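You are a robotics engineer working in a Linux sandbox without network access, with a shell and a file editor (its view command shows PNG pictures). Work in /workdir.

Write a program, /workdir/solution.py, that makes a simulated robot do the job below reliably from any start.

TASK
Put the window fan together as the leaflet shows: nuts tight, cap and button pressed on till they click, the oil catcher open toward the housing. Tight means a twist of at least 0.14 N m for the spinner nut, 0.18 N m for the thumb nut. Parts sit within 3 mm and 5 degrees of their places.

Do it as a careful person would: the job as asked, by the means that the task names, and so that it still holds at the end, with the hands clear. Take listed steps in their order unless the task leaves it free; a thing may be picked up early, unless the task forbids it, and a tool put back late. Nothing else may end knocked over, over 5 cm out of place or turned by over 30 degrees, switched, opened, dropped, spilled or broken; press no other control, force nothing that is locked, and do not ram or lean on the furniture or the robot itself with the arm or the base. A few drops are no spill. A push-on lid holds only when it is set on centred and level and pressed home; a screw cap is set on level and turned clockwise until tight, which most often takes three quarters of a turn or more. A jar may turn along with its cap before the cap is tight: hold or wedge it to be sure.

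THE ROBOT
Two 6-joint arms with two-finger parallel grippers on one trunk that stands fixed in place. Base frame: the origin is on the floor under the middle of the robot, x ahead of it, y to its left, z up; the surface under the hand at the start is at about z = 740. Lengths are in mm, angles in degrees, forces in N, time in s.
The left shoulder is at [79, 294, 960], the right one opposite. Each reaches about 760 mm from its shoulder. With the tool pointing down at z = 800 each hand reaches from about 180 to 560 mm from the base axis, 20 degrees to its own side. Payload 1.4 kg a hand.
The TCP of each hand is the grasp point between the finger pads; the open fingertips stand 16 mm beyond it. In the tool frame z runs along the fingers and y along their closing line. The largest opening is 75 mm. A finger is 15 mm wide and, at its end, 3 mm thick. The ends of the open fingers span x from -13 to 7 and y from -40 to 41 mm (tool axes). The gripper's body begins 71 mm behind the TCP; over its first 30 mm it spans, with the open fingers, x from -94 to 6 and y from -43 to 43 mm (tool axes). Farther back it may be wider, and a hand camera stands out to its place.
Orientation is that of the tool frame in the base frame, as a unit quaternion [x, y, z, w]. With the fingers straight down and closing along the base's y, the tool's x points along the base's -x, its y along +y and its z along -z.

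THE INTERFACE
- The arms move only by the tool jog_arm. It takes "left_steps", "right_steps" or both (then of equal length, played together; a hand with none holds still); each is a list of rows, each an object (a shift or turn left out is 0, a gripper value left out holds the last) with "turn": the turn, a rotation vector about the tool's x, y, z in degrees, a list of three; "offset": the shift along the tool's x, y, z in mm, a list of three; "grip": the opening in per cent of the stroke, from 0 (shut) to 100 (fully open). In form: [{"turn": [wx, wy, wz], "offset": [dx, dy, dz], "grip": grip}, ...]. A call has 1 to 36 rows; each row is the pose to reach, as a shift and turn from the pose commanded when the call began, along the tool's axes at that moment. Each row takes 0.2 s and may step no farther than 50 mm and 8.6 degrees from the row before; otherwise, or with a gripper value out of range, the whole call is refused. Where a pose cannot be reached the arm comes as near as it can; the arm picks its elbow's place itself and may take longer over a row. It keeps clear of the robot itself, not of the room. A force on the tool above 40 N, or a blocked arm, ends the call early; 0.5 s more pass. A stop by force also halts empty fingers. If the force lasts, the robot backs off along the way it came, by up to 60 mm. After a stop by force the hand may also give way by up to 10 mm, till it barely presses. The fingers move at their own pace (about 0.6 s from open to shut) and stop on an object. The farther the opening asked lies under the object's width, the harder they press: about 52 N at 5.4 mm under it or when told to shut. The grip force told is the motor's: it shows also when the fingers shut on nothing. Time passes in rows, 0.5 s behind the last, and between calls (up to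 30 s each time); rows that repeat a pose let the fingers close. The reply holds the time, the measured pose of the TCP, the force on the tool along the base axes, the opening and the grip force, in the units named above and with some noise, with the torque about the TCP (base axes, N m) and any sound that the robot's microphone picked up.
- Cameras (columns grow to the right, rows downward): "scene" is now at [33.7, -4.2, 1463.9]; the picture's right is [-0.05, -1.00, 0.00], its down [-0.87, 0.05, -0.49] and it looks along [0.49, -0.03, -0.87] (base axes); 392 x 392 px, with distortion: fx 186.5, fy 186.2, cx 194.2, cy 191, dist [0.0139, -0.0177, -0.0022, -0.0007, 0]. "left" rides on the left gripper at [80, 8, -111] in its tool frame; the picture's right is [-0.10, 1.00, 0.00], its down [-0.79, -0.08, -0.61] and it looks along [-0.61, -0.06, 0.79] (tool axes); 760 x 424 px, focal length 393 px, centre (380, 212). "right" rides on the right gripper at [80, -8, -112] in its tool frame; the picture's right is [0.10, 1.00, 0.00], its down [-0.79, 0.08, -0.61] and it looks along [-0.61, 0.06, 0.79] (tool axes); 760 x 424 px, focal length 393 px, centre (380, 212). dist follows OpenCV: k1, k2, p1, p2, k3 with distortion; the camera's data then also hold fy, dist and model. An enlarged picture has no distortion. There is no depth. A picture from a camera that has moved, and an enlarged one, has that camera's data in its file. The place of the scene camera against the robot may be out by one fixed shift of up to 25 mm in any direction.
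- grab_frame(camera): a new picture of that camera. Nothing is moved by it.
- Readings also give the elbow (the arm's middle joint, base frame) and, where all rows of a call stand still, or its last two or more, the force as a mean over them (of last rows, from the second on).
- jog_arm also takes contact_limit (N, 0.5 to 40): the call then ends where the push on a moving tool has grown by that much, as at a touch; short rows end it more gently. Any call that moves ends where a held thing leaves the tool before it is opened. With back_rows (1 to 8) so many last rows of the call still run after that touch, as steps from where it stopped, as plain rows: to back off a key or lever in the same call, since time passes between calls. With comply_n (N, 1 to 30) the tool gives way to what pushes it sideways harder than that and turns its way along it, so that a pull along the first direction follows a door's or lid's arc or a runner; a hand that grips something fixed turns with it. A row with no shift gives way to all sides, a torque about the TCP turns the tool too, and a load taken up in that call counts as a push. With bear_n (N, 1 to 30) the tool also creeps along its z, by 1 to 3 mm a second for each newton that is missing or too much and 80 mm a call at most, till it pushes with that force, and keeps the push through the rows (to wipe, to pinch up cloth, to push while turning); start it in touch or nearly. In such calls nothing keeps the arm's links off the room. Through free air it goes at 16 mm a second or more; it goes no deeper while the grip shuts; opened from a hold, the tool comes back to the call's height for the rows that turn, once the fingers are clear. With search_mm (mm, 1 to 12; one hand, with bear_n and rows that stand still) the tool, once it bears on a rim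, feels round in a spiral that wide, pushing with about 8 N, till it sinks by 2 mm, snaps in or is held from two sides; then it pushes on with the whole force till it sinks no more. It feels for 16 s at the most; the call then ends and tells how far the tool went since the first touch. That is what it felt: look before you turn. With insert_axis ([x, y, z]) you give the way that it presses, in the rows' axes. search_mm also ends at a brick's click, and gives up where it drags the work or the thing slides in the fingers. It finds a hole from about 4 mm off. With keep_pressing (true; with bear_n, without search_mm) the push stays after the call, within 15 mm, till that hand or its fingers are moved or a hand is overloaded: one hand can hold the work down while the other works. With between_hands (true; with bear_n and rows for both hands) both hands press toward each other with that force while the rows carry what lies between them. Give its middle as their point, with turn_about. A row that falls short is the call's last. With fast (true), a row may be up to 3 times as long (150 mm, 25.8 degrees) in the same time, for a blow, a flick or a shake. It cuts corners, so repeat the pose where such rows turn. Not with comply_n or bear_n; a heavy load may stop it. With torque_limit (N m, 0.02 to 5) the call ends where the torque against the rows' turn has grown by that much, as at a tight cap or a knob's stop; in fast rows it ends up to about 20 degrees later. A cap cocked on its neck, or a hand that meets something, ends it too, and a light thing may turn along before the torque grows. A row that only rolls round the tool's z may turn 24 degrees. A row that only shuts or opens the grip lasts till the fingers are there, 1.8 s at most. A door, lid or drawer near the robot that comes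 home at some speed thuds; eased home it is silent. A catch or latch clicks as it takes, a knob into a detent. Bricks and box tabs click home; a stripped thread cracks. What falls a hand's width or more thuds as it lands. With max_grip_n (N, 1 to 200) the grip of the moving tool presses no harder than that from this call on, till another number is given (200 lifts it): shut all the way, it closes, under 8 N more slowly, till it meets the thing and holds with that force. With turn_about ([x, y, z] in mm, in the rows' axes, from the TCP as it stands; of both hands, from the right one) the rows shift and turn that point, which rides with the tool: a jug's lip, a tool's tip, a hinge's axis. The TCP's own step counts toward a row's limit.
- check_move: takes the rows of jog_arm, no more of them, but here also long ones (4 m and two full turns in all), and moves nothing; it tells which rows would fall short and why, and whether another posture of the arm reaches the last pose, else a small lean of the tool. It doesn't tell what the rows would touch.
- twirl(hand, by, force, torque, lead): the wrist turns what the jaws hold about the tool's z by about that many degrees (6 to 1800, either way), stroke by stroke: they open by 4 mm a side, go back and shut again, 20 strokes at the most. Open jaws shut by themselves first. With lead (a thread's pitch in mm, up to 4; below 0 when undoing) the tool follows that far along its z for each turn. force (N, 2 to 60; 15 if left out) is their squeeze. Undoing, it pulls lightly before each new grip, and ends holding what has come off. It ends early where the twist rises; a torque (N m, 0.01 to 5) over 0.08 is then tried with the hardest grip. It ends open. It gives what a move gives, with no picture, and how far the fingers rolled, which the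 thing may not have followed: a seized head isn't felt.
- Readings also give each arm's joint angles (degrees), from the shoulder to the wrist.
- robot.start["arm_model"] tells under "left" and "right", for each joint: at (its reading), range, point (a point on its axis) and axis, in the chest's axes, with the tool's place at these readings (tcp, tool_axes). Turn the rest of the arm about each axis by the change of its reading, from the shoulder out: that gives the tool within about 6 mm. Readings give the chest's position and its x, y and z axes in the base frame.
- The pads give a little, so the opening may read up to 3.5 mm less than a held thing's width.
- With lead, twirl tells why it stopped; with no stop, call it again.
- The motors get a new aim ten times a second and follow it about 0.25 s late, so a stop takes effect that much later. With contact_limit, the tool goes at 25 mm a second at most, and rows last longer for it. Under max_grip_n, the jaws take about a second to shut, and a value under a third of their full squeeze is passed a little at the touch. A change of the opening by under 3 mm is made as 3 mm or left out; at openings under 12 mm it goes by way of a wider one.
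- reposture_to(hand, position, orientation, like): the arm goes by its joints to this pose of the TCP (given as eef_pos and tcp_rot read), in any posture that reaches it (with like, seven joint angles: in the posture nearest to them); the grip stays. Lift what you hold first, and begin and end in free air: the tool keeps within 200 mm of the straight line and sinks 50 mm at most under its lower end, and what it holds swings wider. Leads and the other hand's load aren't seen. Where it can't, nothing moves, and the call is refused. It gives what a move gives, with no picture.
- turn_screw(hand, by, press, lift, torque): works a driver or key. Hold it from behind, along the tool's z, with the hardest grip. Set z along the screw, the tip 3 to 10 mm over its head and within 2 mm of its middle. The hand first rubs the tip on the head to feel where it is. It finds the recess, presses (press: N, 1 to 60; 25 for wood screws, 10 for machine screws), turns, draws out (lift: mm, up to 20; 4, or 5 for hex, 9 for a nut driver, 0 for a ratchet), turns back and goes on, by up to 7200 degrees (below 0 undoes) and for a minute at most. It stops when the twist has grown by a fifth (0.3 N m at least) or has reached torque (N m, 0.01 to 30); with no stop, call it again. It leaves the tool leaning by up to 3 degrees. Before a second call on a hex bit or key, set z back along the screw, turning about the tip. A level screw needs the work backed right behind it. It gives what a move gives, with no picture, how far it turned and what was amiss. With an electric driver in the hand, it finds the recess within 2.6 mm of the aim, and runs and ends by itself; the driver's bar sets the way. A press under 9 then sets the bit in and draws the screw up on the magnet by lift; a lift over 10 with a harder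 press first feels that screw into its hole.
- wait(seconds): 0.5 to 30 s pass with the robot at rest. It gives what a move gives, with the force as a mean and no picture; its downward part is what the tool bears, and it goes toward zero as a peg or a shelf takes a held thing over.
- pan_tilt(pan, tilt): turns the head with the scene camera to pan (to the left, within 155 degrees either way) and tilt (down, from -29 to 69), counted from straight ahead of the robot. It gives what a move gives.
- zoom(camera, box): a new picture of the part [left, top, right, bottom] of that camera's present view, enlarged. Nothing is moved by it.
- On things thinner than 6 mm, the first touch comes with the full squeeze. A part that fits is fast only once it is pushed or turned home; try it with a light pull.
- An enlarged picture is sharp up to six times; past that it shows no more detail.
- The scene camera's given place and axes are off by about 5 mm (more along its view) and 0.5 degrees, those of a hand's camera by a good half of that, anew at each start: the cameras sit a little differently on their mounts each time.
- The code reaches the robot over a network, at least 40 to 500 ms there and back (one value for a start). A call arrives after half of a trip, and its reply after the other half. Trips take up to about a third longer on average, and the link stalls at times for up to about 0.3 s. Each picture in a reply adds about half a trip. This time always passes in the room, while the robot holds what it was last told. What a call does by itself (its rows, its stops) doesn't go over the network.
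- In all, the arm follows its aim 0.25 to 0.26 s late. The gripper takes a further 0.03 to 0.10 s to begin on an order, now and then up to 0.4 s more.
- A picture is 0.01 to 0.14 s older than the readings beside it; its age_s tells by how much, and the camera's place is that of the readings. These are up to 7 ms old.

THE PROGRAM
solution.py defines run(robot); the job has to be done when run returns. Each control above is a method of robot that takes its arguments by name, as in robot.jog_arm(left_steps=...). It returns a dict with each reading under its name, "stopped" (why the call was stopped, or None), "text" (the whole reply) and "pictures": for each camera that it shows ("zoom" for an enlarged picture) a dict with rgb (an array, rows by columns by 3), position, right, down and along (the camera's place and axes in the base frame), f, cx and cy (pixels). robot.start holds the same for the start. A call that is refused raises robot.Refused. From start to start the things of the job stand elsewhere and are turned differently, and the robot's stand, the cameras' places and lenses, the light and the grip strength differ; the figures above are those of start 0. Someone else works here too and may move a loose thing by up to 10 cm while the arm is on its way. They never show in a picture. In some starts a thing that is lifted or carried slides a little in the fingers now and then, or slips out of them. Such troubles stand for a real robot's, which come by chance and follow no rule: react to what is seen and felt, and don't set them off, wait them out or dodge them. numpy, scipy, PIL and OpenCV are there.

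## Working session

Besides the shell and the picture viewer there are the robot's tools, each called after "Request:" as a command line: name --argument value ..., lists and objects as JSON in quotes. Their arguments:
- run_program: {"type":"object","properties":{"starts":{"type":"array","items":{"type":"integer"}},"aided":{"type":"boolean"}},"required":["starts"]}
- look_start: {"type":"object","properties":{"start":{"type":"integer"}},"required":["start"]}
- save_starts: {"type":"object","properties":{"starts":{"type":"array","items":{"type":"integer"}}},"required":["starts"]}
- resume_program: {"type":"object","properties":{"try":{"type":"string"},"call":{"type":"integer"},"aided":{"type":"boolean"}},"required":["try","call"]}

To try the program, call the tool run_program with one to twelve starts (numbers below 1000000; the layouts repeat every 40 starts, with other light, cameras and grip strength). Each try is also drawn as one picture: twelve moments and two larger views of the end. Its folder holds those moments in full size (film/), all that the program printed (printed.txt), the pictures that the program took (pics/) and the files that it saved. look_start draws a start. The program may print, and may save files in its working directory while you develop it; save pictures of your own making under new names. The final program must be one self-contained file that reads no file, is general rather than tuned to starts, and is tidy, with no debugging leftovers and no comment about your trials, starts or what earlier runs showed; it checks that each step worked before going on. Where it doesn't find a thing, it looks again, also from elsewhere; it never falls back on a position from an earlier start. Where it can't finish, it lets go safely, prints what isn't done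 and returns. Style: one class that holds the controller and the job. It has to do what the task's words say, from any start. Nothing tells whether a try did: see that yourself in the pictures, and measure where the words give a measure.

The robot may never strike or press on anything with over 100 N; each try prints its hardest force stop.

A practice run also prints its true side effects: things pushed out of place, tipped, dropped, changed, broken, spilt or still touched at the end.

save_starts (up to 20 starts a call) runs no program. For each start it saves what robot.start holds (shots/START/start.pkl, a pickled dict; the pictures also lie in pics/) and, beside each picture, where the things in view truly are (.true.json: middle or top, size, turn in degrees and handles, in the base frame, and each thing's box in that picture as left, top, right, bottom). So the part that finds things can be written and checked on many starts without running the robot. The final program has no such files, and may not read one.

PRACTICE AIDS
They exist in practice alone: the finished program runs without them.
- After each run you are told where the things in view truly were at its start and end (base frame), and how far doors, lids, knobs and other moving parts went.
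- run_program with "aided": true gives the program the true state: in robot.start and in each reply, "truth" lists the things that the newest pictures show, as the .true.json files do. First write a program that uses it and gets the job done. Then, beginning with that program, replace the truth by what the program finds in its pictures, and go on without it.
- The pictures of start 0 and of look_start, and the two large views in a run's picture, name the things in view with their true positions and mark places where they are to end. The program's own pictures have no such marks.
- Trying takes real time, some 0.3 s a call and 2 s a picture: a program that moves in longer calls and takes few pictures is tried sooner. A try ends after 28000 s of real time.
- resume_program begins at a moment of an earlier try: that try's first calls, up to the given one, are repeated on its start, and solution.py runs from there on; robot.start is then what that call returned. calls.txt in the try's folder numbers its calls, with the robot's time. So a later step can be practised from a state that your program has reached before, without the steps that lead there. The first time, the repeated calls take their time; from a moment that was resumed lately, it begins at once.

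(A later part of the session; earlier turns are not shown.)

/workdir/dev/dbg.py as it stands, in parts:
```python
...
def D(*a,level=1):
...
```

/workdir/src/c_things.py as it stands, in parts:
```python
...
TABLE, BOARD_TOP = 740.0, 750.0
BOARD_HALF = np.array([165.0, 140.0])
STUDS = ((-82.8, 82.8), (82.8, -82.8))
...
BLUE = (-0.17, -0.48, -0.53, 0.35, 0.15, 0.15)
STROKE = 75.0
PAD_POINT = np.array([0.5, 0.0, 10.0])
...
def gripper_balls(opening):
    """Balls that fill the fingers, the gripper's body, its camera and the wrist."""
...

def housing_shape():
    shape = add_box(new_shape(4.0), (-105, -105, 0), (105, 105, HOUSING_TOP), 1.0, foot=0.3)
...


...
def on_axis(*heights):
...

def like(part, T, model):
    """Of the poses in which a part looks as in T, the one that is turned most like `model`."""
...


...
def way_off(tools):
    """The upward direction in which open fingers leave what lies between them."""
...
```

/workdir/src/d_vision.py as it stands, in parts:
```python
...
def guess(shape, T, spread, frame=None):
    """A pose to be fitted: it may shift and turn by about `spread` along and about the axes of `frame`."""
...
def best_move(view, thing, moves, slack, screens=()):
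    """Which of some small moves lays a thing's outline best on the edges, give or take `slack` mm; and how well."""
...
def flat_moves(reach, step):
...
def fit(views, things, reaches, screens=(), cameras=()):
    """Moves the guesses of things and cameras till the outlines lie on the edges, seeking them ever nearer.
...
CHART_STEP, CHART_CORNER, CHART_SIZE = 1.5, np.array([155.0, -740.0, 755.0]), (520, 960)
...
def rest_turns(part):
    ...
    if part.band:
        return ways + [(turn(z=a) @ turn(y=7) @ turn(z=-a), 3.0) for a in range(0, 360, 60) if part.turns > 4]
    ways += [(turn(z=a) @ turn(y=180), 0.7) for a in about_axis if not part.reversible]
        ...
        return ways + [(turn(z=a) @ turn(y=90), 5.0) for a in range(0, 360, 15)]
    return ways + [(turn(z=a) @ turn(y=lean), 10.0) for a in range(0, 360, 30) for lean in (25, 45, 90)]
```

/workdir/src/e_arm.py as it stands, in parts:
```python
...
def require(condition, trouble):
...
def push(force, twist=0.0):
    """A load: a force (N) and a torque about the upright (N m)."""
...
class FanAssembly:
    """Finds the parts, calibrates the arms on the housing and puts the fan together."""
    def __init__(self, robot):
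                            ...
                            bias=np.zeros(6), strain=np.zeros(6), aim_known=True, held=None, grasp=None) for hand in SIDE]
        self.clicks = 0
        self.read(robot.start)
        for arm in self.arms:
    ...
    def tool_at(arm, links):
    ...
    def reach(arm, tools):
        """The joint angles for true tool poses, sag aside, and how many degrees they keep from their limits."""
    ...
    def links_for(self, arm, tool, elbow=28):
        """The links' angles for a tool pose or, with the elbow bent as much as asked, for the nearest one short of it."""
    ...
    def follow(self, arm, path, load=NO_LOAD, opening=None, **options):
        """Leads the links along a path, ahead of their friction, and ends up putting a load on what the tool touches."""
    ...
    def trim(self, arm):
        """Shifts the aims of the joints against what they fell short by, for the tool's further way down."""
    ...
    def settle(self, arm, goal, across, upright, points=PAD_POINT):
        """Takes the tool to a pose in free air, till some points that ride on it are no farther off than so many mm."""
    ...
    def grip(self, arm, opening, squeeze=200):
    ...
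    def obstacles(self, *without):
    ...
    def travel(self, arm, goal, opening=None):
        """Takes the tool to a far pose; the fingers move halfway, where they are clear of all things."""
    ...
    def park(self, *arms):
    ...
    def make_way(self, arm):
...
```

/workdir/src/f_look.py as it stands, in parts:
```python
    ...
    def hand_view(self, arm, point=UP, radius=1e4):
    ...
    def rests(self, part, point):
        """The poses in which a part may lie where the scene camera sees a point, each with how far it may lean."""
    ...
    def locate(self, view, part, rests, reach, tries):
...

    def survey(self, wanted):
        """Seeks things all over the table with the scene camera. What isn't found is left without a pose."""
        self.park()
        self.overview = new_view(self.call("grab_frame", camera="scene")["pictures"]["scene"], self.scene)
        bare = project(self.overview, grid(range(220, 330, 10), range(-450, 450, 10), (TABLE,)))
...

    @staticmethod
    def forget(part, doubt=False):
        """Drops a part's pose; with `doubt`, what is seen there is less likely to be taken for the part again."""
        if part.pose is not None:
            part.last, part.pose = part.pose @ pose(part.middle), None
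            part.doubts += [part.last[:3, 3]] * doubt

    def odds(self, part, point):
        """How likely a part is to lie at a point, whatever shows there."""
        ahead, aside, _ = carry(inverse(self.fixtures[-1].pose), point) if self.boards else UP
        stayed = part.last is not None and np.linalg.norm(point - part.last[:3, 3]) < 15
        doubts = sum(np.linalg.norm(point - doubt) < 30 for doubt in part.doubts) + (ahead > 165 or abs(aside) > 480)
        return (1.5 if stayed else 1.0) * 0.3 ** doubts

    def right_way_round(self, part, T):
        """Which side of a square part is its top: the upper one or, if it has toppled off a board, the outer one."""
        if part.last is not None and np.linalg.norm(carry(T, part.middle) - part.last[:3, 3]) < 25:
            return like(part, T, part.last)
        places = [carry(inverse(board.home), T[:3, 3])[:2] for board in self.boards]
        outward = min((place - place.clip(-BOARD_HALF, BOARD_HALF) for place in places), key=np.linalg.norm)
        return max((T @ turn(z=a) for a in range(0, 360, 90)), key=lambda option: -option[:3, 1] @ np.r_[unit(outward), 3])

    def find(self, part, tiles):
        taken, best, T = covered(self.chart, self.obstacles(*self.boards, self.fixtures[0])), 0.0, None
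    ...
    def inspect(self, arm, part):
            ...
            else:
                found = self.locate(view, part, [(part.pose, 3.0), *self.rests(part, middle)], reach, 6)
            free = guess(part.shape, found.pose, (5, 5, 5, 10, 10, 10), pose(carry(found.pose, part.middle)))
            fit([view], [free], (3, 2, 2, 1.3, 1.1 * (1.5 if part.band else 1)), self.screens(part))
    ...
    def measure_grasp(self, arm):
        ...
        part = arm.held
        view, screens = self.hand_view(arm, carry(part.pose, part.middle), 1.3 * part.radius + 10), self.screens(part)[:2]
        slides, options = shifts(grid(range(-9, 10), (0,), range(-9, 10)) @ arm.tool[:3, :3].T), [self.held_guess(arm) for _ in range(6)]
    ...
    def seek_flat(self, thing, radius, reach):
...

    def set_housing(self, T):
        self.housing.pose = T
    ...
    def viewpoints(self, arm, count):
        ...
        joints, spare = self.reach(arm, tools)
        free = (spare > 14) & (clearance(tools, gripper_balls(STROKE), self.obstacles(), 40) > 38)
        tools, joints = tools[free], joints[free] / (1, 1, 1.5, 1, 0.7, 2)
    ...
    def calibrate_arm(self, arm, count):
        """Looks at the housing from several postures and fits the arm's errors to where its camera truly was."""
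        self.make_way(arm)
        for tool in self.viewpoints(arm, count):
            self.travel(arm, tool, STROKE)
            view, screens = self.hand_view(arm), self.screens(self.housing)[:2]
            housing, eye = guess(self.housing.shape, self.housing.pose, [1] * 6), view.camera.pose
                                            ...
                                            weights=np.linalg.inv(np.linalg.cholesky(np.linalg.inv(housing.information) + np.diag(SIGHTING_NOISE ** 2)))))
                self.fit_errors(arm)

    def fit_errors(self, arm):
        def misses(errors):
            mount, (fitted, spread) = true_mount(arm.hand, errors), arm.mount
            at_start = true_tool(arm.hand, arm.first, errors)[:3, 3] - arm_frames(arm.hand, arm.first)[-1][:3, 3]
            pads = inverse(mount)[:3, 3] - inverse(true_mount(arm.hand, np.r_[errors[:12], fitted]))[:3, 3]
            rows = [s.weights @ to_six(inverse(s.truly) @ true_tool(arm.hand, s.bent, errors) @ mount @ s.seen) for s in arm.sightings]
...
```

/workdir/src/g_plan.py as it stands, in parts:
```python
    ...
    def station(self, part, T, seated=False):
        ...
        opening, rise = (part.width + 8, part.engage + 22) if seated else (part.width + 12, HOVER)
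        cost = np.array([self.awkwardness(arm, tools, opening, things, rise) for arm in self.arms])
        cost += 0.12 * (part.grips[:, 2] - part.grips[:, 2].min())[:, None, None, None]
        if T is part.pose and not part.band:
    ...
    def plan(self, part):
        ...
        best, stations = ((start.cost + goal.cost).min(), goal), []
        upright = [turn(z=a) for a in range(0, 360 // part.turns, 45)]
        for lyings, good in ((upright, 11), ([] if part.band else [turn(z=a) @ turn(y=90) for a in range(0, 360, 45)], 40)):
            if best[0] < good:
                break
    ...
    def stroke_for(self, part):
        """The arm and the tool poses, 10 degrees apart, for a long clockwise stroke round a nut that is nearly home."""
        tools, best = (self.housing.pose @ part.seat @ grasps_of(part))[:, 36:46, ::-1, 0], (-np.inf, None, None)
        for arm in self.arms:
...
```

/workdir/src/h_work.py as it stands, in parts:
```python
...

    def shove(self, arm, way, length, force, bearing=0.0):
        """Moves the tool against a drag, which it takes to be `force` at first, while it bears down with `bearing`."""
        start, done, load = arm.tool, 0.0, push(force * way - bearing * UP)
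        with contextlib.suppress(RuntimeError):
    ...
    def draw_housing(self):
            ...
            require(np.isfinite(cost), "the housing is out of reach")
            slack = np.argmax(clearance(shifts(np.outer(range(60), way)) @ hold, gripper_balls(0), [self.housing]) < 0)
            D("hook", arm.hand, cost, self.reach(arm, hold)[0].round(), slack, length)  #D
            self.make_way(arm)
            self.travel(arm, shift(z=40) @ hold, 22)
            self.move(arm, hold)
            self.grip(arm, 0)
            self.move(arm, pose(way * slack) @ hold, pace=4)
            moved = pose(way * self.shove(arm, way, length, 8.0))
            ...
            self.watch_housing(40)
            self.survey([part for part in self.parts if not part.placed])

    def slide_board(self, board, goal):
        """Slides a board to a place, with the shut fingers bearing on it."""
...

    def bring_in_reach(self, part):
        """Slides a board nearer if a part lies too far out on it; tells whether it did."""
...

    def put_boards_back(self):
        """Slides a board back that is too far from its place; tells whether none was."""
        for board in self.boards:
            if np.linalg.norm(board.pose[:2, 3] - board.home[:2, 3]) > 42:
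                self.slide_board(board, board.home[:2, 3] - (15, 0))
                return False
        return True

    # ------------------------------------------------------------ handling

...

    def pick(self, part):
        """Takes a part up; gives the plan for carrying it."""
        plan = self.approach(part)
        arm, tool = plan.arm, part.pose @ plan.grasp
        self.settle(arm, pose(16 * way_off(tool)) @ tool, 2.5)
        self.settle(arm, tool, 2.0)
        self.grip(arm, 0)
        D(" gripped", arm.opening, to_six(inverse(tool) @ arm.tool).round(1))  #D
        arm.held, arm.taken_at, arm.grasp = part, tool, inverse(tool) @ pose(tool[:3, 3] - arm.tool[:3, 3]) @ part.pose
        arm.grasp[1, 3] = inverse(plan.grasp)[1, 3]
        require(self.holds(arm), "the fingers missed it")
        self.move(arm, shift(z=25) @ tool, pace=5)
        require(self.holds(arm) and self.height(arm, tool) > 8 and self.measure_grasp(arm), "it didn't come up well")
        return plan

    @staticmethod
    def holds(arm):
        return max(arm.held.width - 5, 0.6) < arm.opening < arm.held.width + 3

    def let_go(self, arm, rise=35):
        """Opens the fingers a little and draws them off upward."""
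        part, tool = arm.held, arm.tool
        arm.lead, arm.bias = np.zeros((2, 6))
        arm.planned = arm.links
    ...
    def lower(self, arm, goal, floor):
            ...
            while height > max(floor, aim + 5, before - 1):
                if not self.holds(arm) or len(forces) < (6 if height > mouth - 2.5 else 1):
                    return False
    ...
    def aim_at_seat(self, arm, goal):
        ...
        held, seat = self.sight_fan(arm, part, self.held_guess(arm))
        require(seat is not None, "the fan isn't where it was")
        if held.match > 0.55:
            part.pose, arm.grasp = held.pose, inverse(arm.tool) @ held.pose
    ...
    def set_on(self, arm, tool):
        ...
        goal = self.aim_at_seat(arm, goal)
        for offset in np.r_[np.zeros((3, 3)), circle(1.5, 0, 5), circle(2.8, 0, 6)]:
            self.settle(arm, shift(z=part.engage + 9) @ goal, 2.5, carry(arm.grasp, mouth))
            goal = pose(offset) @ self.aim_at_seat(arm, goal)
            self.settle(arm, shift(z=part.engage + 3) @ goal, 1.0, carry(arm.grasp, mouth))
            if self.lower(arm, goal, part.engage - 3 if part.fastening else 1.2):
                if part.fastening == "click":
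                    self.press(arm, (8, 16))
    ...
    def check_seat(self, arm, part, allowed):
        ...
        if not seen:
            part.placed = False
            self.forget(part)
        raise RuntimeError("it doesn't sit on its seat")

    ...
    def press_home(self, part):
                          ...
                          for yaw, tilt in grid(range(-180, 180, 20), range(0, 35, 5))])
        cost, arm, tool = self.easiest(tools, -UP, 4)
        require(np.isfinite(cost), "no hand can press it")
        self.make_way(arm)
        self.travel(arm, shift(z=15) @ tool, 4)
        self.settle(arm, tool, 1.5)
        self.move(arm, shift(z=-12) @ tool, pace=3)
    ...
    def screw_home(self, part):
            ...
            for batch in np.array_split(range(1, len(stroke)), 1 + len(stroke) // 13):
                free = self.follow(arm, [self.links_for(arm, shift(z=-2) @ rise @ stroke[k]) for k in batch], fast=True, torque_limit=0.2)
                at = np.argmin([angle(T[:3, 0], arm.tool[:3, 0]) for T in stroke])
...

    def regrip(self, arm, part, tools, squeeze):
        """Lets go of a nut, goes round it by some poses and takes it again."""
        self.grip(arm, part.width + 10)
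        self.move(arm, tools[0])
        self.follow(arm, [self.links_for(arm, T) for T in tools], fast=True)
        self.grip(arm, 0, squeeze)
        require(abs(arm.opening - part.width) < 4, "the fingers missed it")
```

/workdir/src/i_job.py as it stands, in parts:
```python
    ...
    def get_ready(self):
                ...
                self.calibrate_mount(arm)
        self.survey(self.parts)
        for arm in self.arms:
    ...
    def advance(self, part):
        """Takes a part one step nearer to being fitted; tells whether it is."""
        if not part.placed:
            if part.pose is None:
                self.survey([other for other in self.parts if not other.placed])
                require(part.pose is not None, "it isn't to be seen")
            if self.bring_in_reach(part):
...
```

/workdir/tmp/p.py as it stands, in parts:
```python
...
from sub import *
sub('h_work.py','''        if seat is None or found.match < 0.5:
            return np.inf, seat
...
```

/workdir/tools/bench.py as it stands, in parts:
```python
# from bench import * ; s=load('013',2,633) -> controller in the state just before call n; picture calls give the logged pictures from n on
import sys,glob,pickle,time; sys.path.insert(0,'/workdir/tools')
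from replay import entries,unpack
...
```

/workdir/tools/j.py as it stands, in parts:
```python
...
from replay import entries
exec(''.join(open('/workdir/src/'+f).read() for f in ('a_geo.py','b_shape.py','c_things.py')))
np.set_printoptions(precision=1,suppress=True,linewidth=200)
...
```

View /workdir/tmp/m.png

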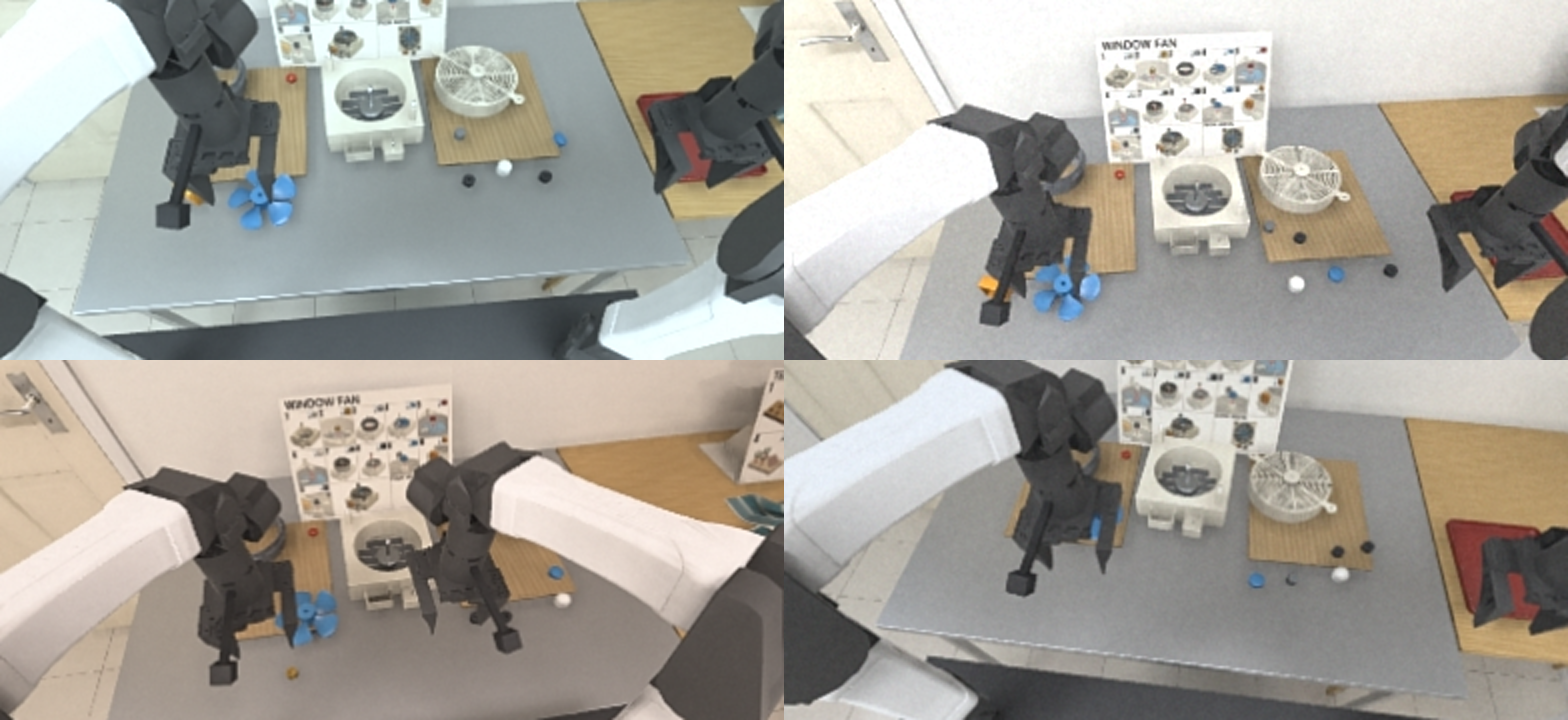

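```bash
cd /workdir && python - <<'EOF'
import sys; sys.path.insert(0,'/workdir/tools')
from sub import *
# vision
sub('d_vision.py','''    return ways + [(turn(z=a) @ turn(y=lean), 10.0) for a in range(0, 360, 30) for lean in (25, 45, 90)]''',
'''    leans = (25, 45, 90) if part.middle[2] > part.radius / 4 else (25, 45)
    return ways + [(turn(z=a) @ turn(y=lean), 10.0) for a in range(0, 360, 30) for lean in leans]''')
sub('d_vision.py','''[(turn(z=a) @ turn(y=7) @ turn(z=-a), 3.0) for a in range(0, 360, 60) if part.turns > 4]''','''[(turn(*tilt), 3.0) for tilt in circle(7, 0, 6) if part.turns > 4]''')
sub('f_look.py','''                found = self.locate(view, part, [(part.pose, 3.0), *self.rests(part, middle)], reach, 6)
''','''                tipped = [(about(middle, turn(*tilt)) @ part.pose, 10.0) for tilt in circle(18, 0, 6)]
                found = self.locate(view, part, [(part.pose, 3.0), *tipped, *self.rests(part, middle)], reach, 6)
''')
sub('f_look.py','1.3 * part.radius + 10), self.screens(part)[:2]','1.3 * part.radius + 10), self.screens(part)')
sub('f_look.py','free = (spare > 14) & (','free = (spare > 14) & (joints[:, 2] > 42) & (')
# planning
sub('g_plan.py','''        cost = np.array([self.awkwardness(arm, tools, opening, things, rise) for arm in self.arms])
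''','''        fall = shift(z=5 * (seated and not part.fastening))
        cost = np.array([self.awkwardness(arm, fall @ tools, opening, things, rise) for arm in self.arms])
''')
sub('g_plan.py','''        upright = [turn(z=a) for a in range(0, 360 // part.turns, 45)]
        for lyings, good in ((upright, 11), ([] if part.band else [turn(z=a) @ turn(y=90) for a in range(0, 360, 45)], 40)):
''','''        yaws = np.array([turn(z=a) for a in range(0, 360, 45)])
        flat, on_side = yaws[:{2: 4, 4: 8}.get(part.turns, 1)], [] if part.band else yaws @ turn(x=-90)
        first, second = (on_side, flat @ turn(x=180 * (part.pose[2, 2] < 0))) if part.turns == 4 else (flat, on_side)
        for lyings, good in ((first, 11), (second, 40)):
''')
sub('g_plan.py','[:, 36:46, ::-1, 0]','[-1, 36:46, ::-1, 0]')
# work
sub('h_work.py','''            self.move(arm, hold)
            self.grip(arm, 0)
''','''            require(self.sees_housing(arm), "the housing isn't where it was")
            self.move(arm, hold)
            self.grip(arm, SHUT)
''')
sub('h_work.py','''            slack = np.argmax(clearance(shifts(np.outer(range(60), way)) @ hold, gripper_balls(0), [self.housing]) < 0)
''','''            slack = free_run(hold, way, self.housing)
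''')
sub('c_things.py','''def housing_shape():''','''def free_run(tool, way, thing):
    """How far the shut fingers go along a way till they meet a thing."""
    return np.argmax(clearance(shifts(np.outer(range(60), way)) @ tool, gripper_balls(SHUT), [thing]) < 0)


def housing_shape():''')
sub('c_things.py','STROKE = 75.0','STROKE, SHUT = 75.0, 3.0')
sub('c_things.py','''def like(part''','''def board_pushes():
    """Pushes on a board's edge under which a finger doesn't slide: the point, the way, the length and the board's move."""
    for out, along, slant in itertools.product(circle(1, 0, 4), np.linspace(-0.85, 0.85, 7), range(-45, 46, 15)):
        point, way = np.r_[BOARD_HALF, 0] * (out + along * np.cross(UP, out)), carry(turn(z=slant), -out)
        lever = np.cross(UP, point) / BOARD_GYRATION
        force = np.linalg.solve(np.eye(3) + np.outer(lever, lever), way)
        for length in range(20, 81, 15) if angle(force, -out) < 28 else ():
            yield point, way, length, pose(length * force) @ turn(z=np.degrees(length * lever @ force / BOARD_GYRATION))


def like(part''')
sub('c_things.py','BOARD_HALF = np.array([165.0, 140.0])','BOARD_HALF, BOARD_GYRATION = np.array([165.0, 140.0]), 130.0')
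fn('h_work.py','slide_board','''
    def push_board(self, board, badness):
        """Pushes a board by its edge with the shut fingers, in the way that leaves it in the least bad pose."""
        rim = np.array([(*point[:2], 8, 0) for point, _, length, _ in board_pushes() if length == 20])
        tips = np.array([tool_down(yaw, tilt) @ pose(-PAD_POINT) for yaw, tilt in grid(range(-120, 121, 15), range(0, 50, 10))])
        for point, way, length, move in sorted(board_pushes(), key=lambda p: badness(board.pose @ p[3]) + 0.05 * p[2]):
            out = board.pose[:3, np.abs(point[:2] / BOARD_HALF).argmax()]
            point, way = carry(board.pose, point), board.pose[:3, :3] @ way
            if clearance((board.pose @ move)[None], rim, [self.housing, *self.fixtures]) > 4:
                cost, arm, tool = self.easiest(pose(point - 22 * way + 9.5 * UP) @ tips[np.abs(tips[:, :3, 1] @ out) > 0.85], way * length, SHUT)
                if cost < 8:
                    break
        else:
            raise RuntimeError("the board can't be pushed")
        D("push", arm.hand, point, way, length, cost, self.reach(arm, tool)[0].round(), to_six(move)[[0, 1, 5]])  #D
        self.make_way(arm)
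        self.travel(arm, shift(z=30) @ tool, SHUT)
        self.settle(arm, tool, 4, 1.5)
        self.move(arm, pose(way * free_run(tool, way, board)) @ tool, pace=4)
        done = self.shove(arm, way, length, 2.0)
        board.pose = between(board.pose, board.pose @ move, done / length)
        self.move(arm, pose(way * done + 3 * UP) @ tool)
        self.move(arm, shift(z=40) @ arm.tool)
        self.park()
        board.pose = self.seek_flat(board, 175, 45)[1].pose
        D("board", to_six(inverse(board.home) @ board.pose)[[0, 1, 5]])  #D
''')
fn('h_work.py','bring_in_reach','''
    @staticmethod
    def astray(board, T):
        """How far a board is out of place, as a share of what is allowed."""
        move = to_six(inverse(board.home) @ T)
        return max(np.linalg.norm(move[:2]) / 50, abs(move[5]) / 30)

    def bring_in_reach(self, part):
        """Pushes a board nearer if a part lies too far out on it; tells whether it did."""
        base = min(map(arm_base, SIDE), key=lambda base: np.linalg.norm(base - part.pose[:3, 3]))
        distance = np.linalg.norm((part.pose[:3, 3] - base)[:2])
        for board in self.boards:
            place = carry(inverse(board.pose), part.pose[:3, 3])
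            if distance > 620 and (np.abs(place[:2]) < BOARD_HALF + 10).all() and self.station(part, part.pose).cost.min() > 5.5:
                steps = (step for step in range(10, 70, 10)
                         if self.station(part, pose(step * unit((base - part.pose[:3, 3]) * (1, 1, 0))) @ part.pose).cost.min() < 4.6)
                wanted = distance - next(steps, 60)
                self.push_board(board, lambda T: max(np.linalg.norm((carry(T, place) - base)[:2]), wanted)
                                + 8 * self.astray(board, T) ** 4)
                self.survey()
                return True
        return False
''')
fn('h_work.py','put_boards_back','''
    def put_boards_back(self):
        """Pushes a board back that is too far from its place; tells whether none was."""
        for board in self.boards:
            if self.astray(board, board.pose) > 0.88:
                self.push_board(board, lambda T: max(self.astray(board, T), 0.5))
                return False
        return True
''')
sub('h_work.py','''    def shove(self, arm, way, length, force, bearing=0.0):
        """Moves the tool against a drag, which it takes to be `force` at first, while it bears down with `bearing`."""
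        start, done, load = arm.tool, 0.0, push(force * way - bearing * UP)''','''    def shove(self, arm, way, length, force):
        """Moves the tool against a drag, which it takes to be `force` at first; gives how far it got."""
        start, done, load = self.tool_at(arm, arm.planned), 0.0, push(force * way)''')
sub('h_work.py','''            self.survey([part for part in self.parts if not part.placed])''','''            self.survey()''')
sub('f_look.py','''    def survey(self, wanted):
        """Seeks things all over the table with the scene camera. What isn't found is left without a pose."""
        self.park()
''','''    def survey(self):
        """Seeks the housing and the loose parts with the scene camera. What isn't found is left without a pose."""
        wanted = [part for part in self.parts if not part.placed]
        self.park()
''')
sub('f_look.py','''    def set_housing(self, T):''','''    def sees_housing(self, arm):
        """Whether a hand's camera shows the housing about where it is thought to be."""
        view, screens = self.hand_view(arm), self.screens(self.housing)
        move = best_move(view, self.housing, flat_moves(12, 2), 2, screens)[0]
        housing = guess(self.housing.shape, move @ self.housing.pose, (5, 5, 5, 1, 1, 1))
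        fit([view], [housing], (8, 5, 3, 2), screens)
        D("sees", housing.match, to_six(inverse(self.housing.pose) @ housing.pose).round(1))  #D
        return housing.match > 0.55

    def set_housing(self, T):''')
fn('h_work.py','pick','''
    def pick(self, part):
        """Takes a part up; gives the plan for carrying it."""
        plan = self.approach(part)
        arm, tool = plan.arm, part.pose @ plan.grasp
        self.settle(arm, pose(16 * way_off(tool)) @ tool, 2.5, 6)
        self.settle(arm, tool, 2.2, 1.8)
        self.grip(arm, 0)
        D(" gripped", arm.opening, to_six(inverse(tool) @ arm.tool).round(1))  #D
        arm.held, arm.taken_at, arm.grasp = part, tool, inverse(tool) @ pose(tool[:3, 3] - arm.tool[:3, 3]) @ part.pose
        arm.grasp[1, 3] = inverse(plan.grasp)[1, 3]
        require(self.holds(arm), "the fingers missed it")
        for force in (0, 2, 4):
            self.move(arm, shift(z=25) @ tool, push(force * UP), 5)
            if self.height(arm, tool) < 10:
                D("  LIFT", force, self.height(arm, tool))  #D
                self.jiggle(arm, 1.5)
            if self.height(arm, tool) >= 10:
                require(self.holds(arm), "it slipped out of the fingers")
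                self.measure_grasp(arm)
                return plan
        raise RuntimeError("it doesn't come up")
''')
sub('h_work.py','''                if not self.holds(arm) or len(forces) <''','''                if not arm.held.fastening and height < floor + 3.5 and len(forces) < 6:
                    return True
                if not self.holds(arm) or len(forces) <''')
sub('h_work.py','''        for offset in np.r_[np.zeros((3, 3)), circle(1.5, 0, 5), circle(2.8, 0, 6)]:
            self.settle(arm, shift(z=part.engage + 9) @ goal, 2.5, carry(arm.grasp, mouth))
            goal = pose(offset) @ self.aim_at_seat(arm, goal)
            self.settle(arm, shift(z=part.engage + 3) @ goal, 1.0, carry(arm.grasp, mouth))
            if self.lower(arm, goal, part.engage - 3 if part.fastening else 1.2):
''','''        for offset in np.r_[np.zeros((2, 3)), circle(2, 0, 5)]:
            self.settle(arm, shift(z=part.engage + 9) @ goal, 2.5, 5, carry(arm.grasp, mouth))
            goal = pose(offset) @ self.aim_at_seat(arm, goal)
            self.settle(arm, shift(z=part.engage + 3) @ goal, 1.0, 2.5, carry(arm.grasp, mouth))
            room = clearance(shifts(on_axis(*range(8))) @ goal, gripper_balls(part.width), self.obstacles(part))
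            if self.lower(arm, goal, part.engage - 3 if part.fastening else 1.2 + np.argmax(room > 0)):
''')
sub('h_work.py','''self.easiest(tools, -UP, 4)''','''self.easiest(tools, -UP, SHUT)''')
sub('h_work.py','''shift(z=15) @ tool, 4)
        self.settle(arm, tool, 1.5)''','''shift(z=15) @ tool, SHUT)
        self.settle(arm, tool, 1.5, 4)''')
sub('h_work.py','shift(z=-2) @ rise @ stroke[k]','shift(z=-0.7) @ rise @ stroke[k]')
fn('h_work.py','regrip','''
    def regrip(self, arm, part, tools, squeeze):
        """Lets go of a nut, goes round it by some poses and takes it again."""
        self.grip(arm, part.width + 10)
        if abs(self.height(arm, tools[0])) > 3:
            self.move(arm, tools[0])
        self.follow(arm, [self.links_for(arm, T) for T in tools], fast=True)
        self.trim(arm)
        self.settle(arm, tools[-1], 3.5, 3)
        self.grip(arm, 0, squeeze)
        require(abs(arm.opening - part.width) < 4, "the fingers missed it")
''')
sub('h_work.py','''        require(seat is not None, "the fan isn't where it was")
''','''        self.fan_lost = seat is None
        require(not self.fan_lost, "the fan isn't where it was")
''')
sub('h_work.py','''            part.placed = False
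            self.forget(part)
''','''            part.placed, self.fan_lost = False, True
            self.forget(part)
''')
sub('e_arm.py','        self.clicks = 0\n','        self.clicks, self.fan_lost = 0, False\n')
# job
sub('i_job.py','self.survey(self.parts)','self.survey()')
sub('i_job.py','''        if not part.placed:
            if part.pose is None:
                self.survey([other for other in self.parts if not other.placed])
''','''        if self.fan_lost:
            self.survey()
            self.fan_lost = False
            if not self.parts[0].placed:
                self.draw_housing()
        if not part.placed:
            if part.pose is None:
                self.survey()
''')
sub('f_look.py','''        self.make_way(arm)
        for tool in self.viewpoints(arm, count):
''','''        self.make_way(arm)
        before = self.housing.pose, list(arm.sightings), arm.errors
        for tool in self.viewpoints(arm, count):
''')
sub('f_look.py','''                self.fit_errors(arm)

    def fit_errors''','''                self.fit_errors(arm)
        self.park()
        if not self.watch_housing() or np.linalg.norm((self.housing.pose - before[0])[:3, 3]) > 3:
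            arm.sightings, arm.errors = before[1:]
            raise RuntimeError("the housing isn't where it was")

    def fit_errors''')
EOF
cat > tools/dry.py <<'EOF'
# planner dry run on the true layouts: dry.py starts...
import sys; sys.path.insert(0,'/workdir/tools')
from bench import *
def setup(st,hx=470):
    L=pickle.load(open(f'runs/008_start{st}/log.pkl','rb')); tr=[l for l in L if l[0]=='grab_frame'][0][2]['truth']
    s=FanAssembly(Record(start=L[3][2])); used=[]
    for p in s.parts:
        t=[t for t in tr if t['name']==p.name and not any(t is u for u in used)][0]; used.append(t)
        p.pose=pose(t['centre'])@turn(z=t['yaw'])@turn(x=-90+t['tilt']*(-1 if st==13 else 1) if p.turns==4 else t['tilt'] if t['tilt']>80 else 0)@pose(-p.middle)
    w=s.parts[3].pose[:3,3]; bs=add_box(new_shape(6.0),(*-BOARD_HALF,0),(*BOARD_HALF,10),1.0)
    s.boards=[Record(shape=bs,pose=shift(w[0]-110,w[1]+105-k,740),home=shift(w[0]-110,w[1]+105-k,740)) for k in (0,570)]
    s.fixtures.append(Record(shape=add_solid(new_shape(),corners((175,-225,0),(315,225,330))),pose=between(s.boards[0].pose,s.boards[1].pose,.5)))
    s.housing.pose=shift(z=745)@turn(z=tr[0]['yaw']); s.housing.pose[:2,3]=hx if tr[0]['yaw']<0 else 350,w[1]-180
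    s.chart=Record(hues=np.zeros(CHART_SIZE+(3,)),eye=np.array([34,0,1464.]))
    return s
if __name__=='__main__':
  import bench
  for st in map(int,sys.argv[2:]):
    s=setup(st,float(sys.argv[1])); print(st,end=': ')
    for p in s.parts:
        t0=time.time(); rec=[]; bench.D=lambda *a,**k:rec.append(a)
        try: pl=s.plan(p)
        except RuntimeError: pl=None
        a=rec[0]
        print(f"{p.name.split()[-1][:2]}{a[2]:.0f}({a[6]:.0f},{a[8]:.0f}){'' if a[9] else 'R'}"+(f"{rec[1][1][0]}{rec[1][3]}" if pl else '')+(f' {time.time()-t0:.0f}s' if time.time()-t0>4 else ''),end=' ')
        p.pose=s.housing.pose@p.seat; p.placed=True
        if isinstance(p.fastening,float): arm,k=s.stroke_for(p); print(f'[{len(k)},{angle(k[0][:3,2],-UP):.0f}]',end=' ')
    print()
EOF
tools/build.sh; for x in 470 420; do python tools/dry.py $x 0 2 5 8 9 13 15 17 19; done
```

```text
1913 solution.py
0: sp5(1,2)l20 ri5(3,1)l-15 wh5(1,2)l20 wa7(4,1)l40 nu5(1,3)r5 [22,5] gu4(2,2)r-10 nu11(2,6)r35 [12,35] nu4(1,3)r0 [21,0] ca6(1,4)r-5 ca15(1,3)Rl40 bu4(1,3)r0 
2: sp3(1,1)l0 ri3(2,1)l-5 wh3(1,2)l0 wa6(3,1)l35 nu7(1,3)r20 [22,5] gu7(3,2)r30 nu8(2,5)l20 [13,20] nu4(1,3)r5 [22,5] ca8(2,4)r25 ca6(1,3)l125 bu4(1,3)r0 
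5: sp3(1,1)r0 ri7(4,1)l35 wh5(1,1)r-5 wa9(4,1)l45 nu5(2,3)r-5 [22,0] gu5(3,1)r25 nu8(1,5)r25 [12,35] nu4(2,2)r0 [22,0] ca5(1,3)r0 ca8(1,3)Rl-90 bu4(1,3)r0 
8: sp4(1,2)l15 ri12(6,1)l55 wh5(1,2)l20 wainf(inf,2) nu5(1,3)r10 [21,10] gu10(5,2)r45 nu11(1,5)Rr0 [11,30] nu4(1,3)r0 [21,0] ca6(2,4)r15 ca6(1,3)l125 bu4(2,3)r0 
9: sp5(2,1)r25 ri5(2,1)l-15 wh3(1,1)r0 wa9(4,1)l45 nu4(1,3)r0 [22,0] gu6(3,1)r25 nu8(2,5)r25 [11,30] nu4(1,2)r0 [21,0] ca5(1,3)r0 ca14(1,3)Rl40 bu4(1,3)r0 
13: sp6(1,1)l25 ri4(2,1)l-5 wh5(1,1)r-10 wa8(4,1)l40 nu5(1,3)r0 [21,5] gu7(4,2)r30 nu9(1,6)r30 [11,40] nu6(2,3)r-10 [21,0] ca5(1,4)r0 ca16(1,3)Rl150 bu4(1,3)r0 
15: sp4(1,1)r-5 ri8(4,1)l40 wh6(2,1)r25 wa11(6,1)l55 nu4(1,3)r0 [21,5] gu11(6,2)r50 nu9(1,6)r30 [11,40] nu4(1,3)r0 [21,0] ca5(1,4)r0 ca6(1,3)l125 bu17(2,3)Rr-110 6s 
17: sp4(1,2)l-15 ri5(3,1)l-15 wh5(1,2)l20 wa7(3,2)l40 nu5(1,3)r10 [22,5] gu5(3,2)r25 nu12(1,7)r40 [11,40] nu4(1,3)r0 [21,0] ca6(1,4)r-5 ca9(1,3)Rl-90 bu16(1,3)Rr65 
19: sp3(1,2)l0 ri8(4,1)l40 wh4(2,2)l0 wa11(6,2)l55 nu7(2,3)r20 [21,10] gu9(5,2)r40 nu11(1,5)Rr0 [12,30] nu5(1,3)r5 [22,0] ca8(1,4)r20 ca8(1,3)Rl-90 bu4(1,3)r0 
0: sp3(1,1)l0 ri5(3,1)l-15 wh4(1,1)l-5 wa7(4,1)l40 nu4(1,3)r0 [21,5] gu4(2,1)r-5 nu9(2,4)r30 [14,20] nu4(1,2)r0 [22,0] ca5(1,3)r0 ca13(1,4)Rl40 bu4(1,3)r0 
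2: sp3(1,1)l0 ri3(2,1)l-5 wh3(1,1)l0 wa6(3,1)l35 nu6(1,3)r15 [22,0] gu6(3,1)r25 nu7(2,4)l20 [22,5] nu4(1,3)r0 [21,0] ca6(2,3)r15 cainf(1,inf) bu5(1,3)r0 
5: sp3(1,1)r0 ri7(4,1)l35 wh4(1,1)r-5 wa9(4,1)l45 nu4(2,2)r-5 [22,0] gu5(3,1)r25 nu6(1,4)r15 [13,20] nu4(2,2)r0 [22,0] ca4(1,3)r0 cainf(1,inf) bu4(1,3)r0 
8: sp3(1,1)l0 ri12(6,1)l55 wh4(1,1)l0 wainf(inf,1) nu4(1,3)r0 [20,5] gu10(5,2)r45 nu9(1,4)r30 [15,20] nu4(1,3)r0 [21,0] ca6(2,4)r0 cainf(1,inf) bu5(2,3)r0 
9: sp5(2,1)r25 ri5(2,1)l-10 wh3(1,1)r0 wa9(4,1)l45 nu4(1,2)r0 [21,0] gu5(3,1)r25 nu6(2,4)r15 [13,20] nu4(1,2)r-5 [21,0] ca4(1,3)r0 cainf(1,inf) bu4(1,3)r0 
13: sp5(1,1)l20 ri4(2,1)l0 wh5(1,1)r-10 wa8(4,1)l40 nu4(1,3)r0 [21,0] gu7(4,1)r30 nu7(1,4)r20 [12,25] nu6(2,2)r-10 [20,0] ca4(1,3)r0 cainf(1,inf) bu4(1,3)r0 
15: sp4(1,1)r-5 ri8(4,1)l40 wh5(2,1)l20 wa11(6,1)l55 nu4(1,3)r0 [21,0] gu11(6,1)r50 nu7(1,4)r20 [12,25] nu4(1,2)r0 [20,0] ca5(1,3)r0 cainf(1,inf) bu15(1,3)Rr-90 6s 
17: sp3(1,1)l0 ri5(3,1)l-15 wh4(1,1)l-5 wa7(3,1)l40 nu4(1,3)r0 [20,5] gu5(3,1)r25 nu9(1,5)r30 [12,25] nu4(1,2)r0 [21,0] ca5(1,3)r0 ca8(1,3)Rl-90 bu16(1,3)Rr65 
19: sp3(1,1)l0 ri8(4,1)l40 wh3(2,1)l0 wa11(6,1)l55 nu5(2,3)r10 [20,5] gu9(5,1)r40 nu10(1,4)Rr0 [15,15] nu4(1,3)r0 [22,0] ca6(1,3)r15 ca8(1,3)Rl-90 bu5(1,4)r0 
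```

```bash
cd /workdir; ls; ls tmp | head -30; wc -l src/*.py solution.py
```

```text
__pycache__
dev
old
pics
runs
shots
solution.py
src
start0
tmp
tools
1.txt
2.txt
S2.pkl
a.png
a.py
b.png
c.png
h2.pkl
h3.pkl
k1.pkl
m.jpg
m.png
m2.png
o0000_tile0.jpg
o0000_tile1.jpg
o0000_tile2.jpg
o0000_tile3.jpg
o0000_tile4.jpg
o0000_tile5.jpg
o0000_tile6.jpg
o0234_inspect.jpg
o0263_inspect.jpg
o0284_held.jpg
o0289_inspect.jpg
o0291_inspect.jpg
o0295_inspect.jpg
o0313_inspect.jpg
o0333_inspect.jpg
o0353_inspect.jpg
o0633_inspect.jpg
   183 src/a_geo.py
   156 src/b_shape.py
   188 src/c_things.py
   225 src/d_vision.py
   218 src/e_arm.py
   327 src/f_look.py
   107 src/g_plan.py
   351 src/h_work.py
    96 src/i_job.py
  1913 solution.py
  3764 total
```

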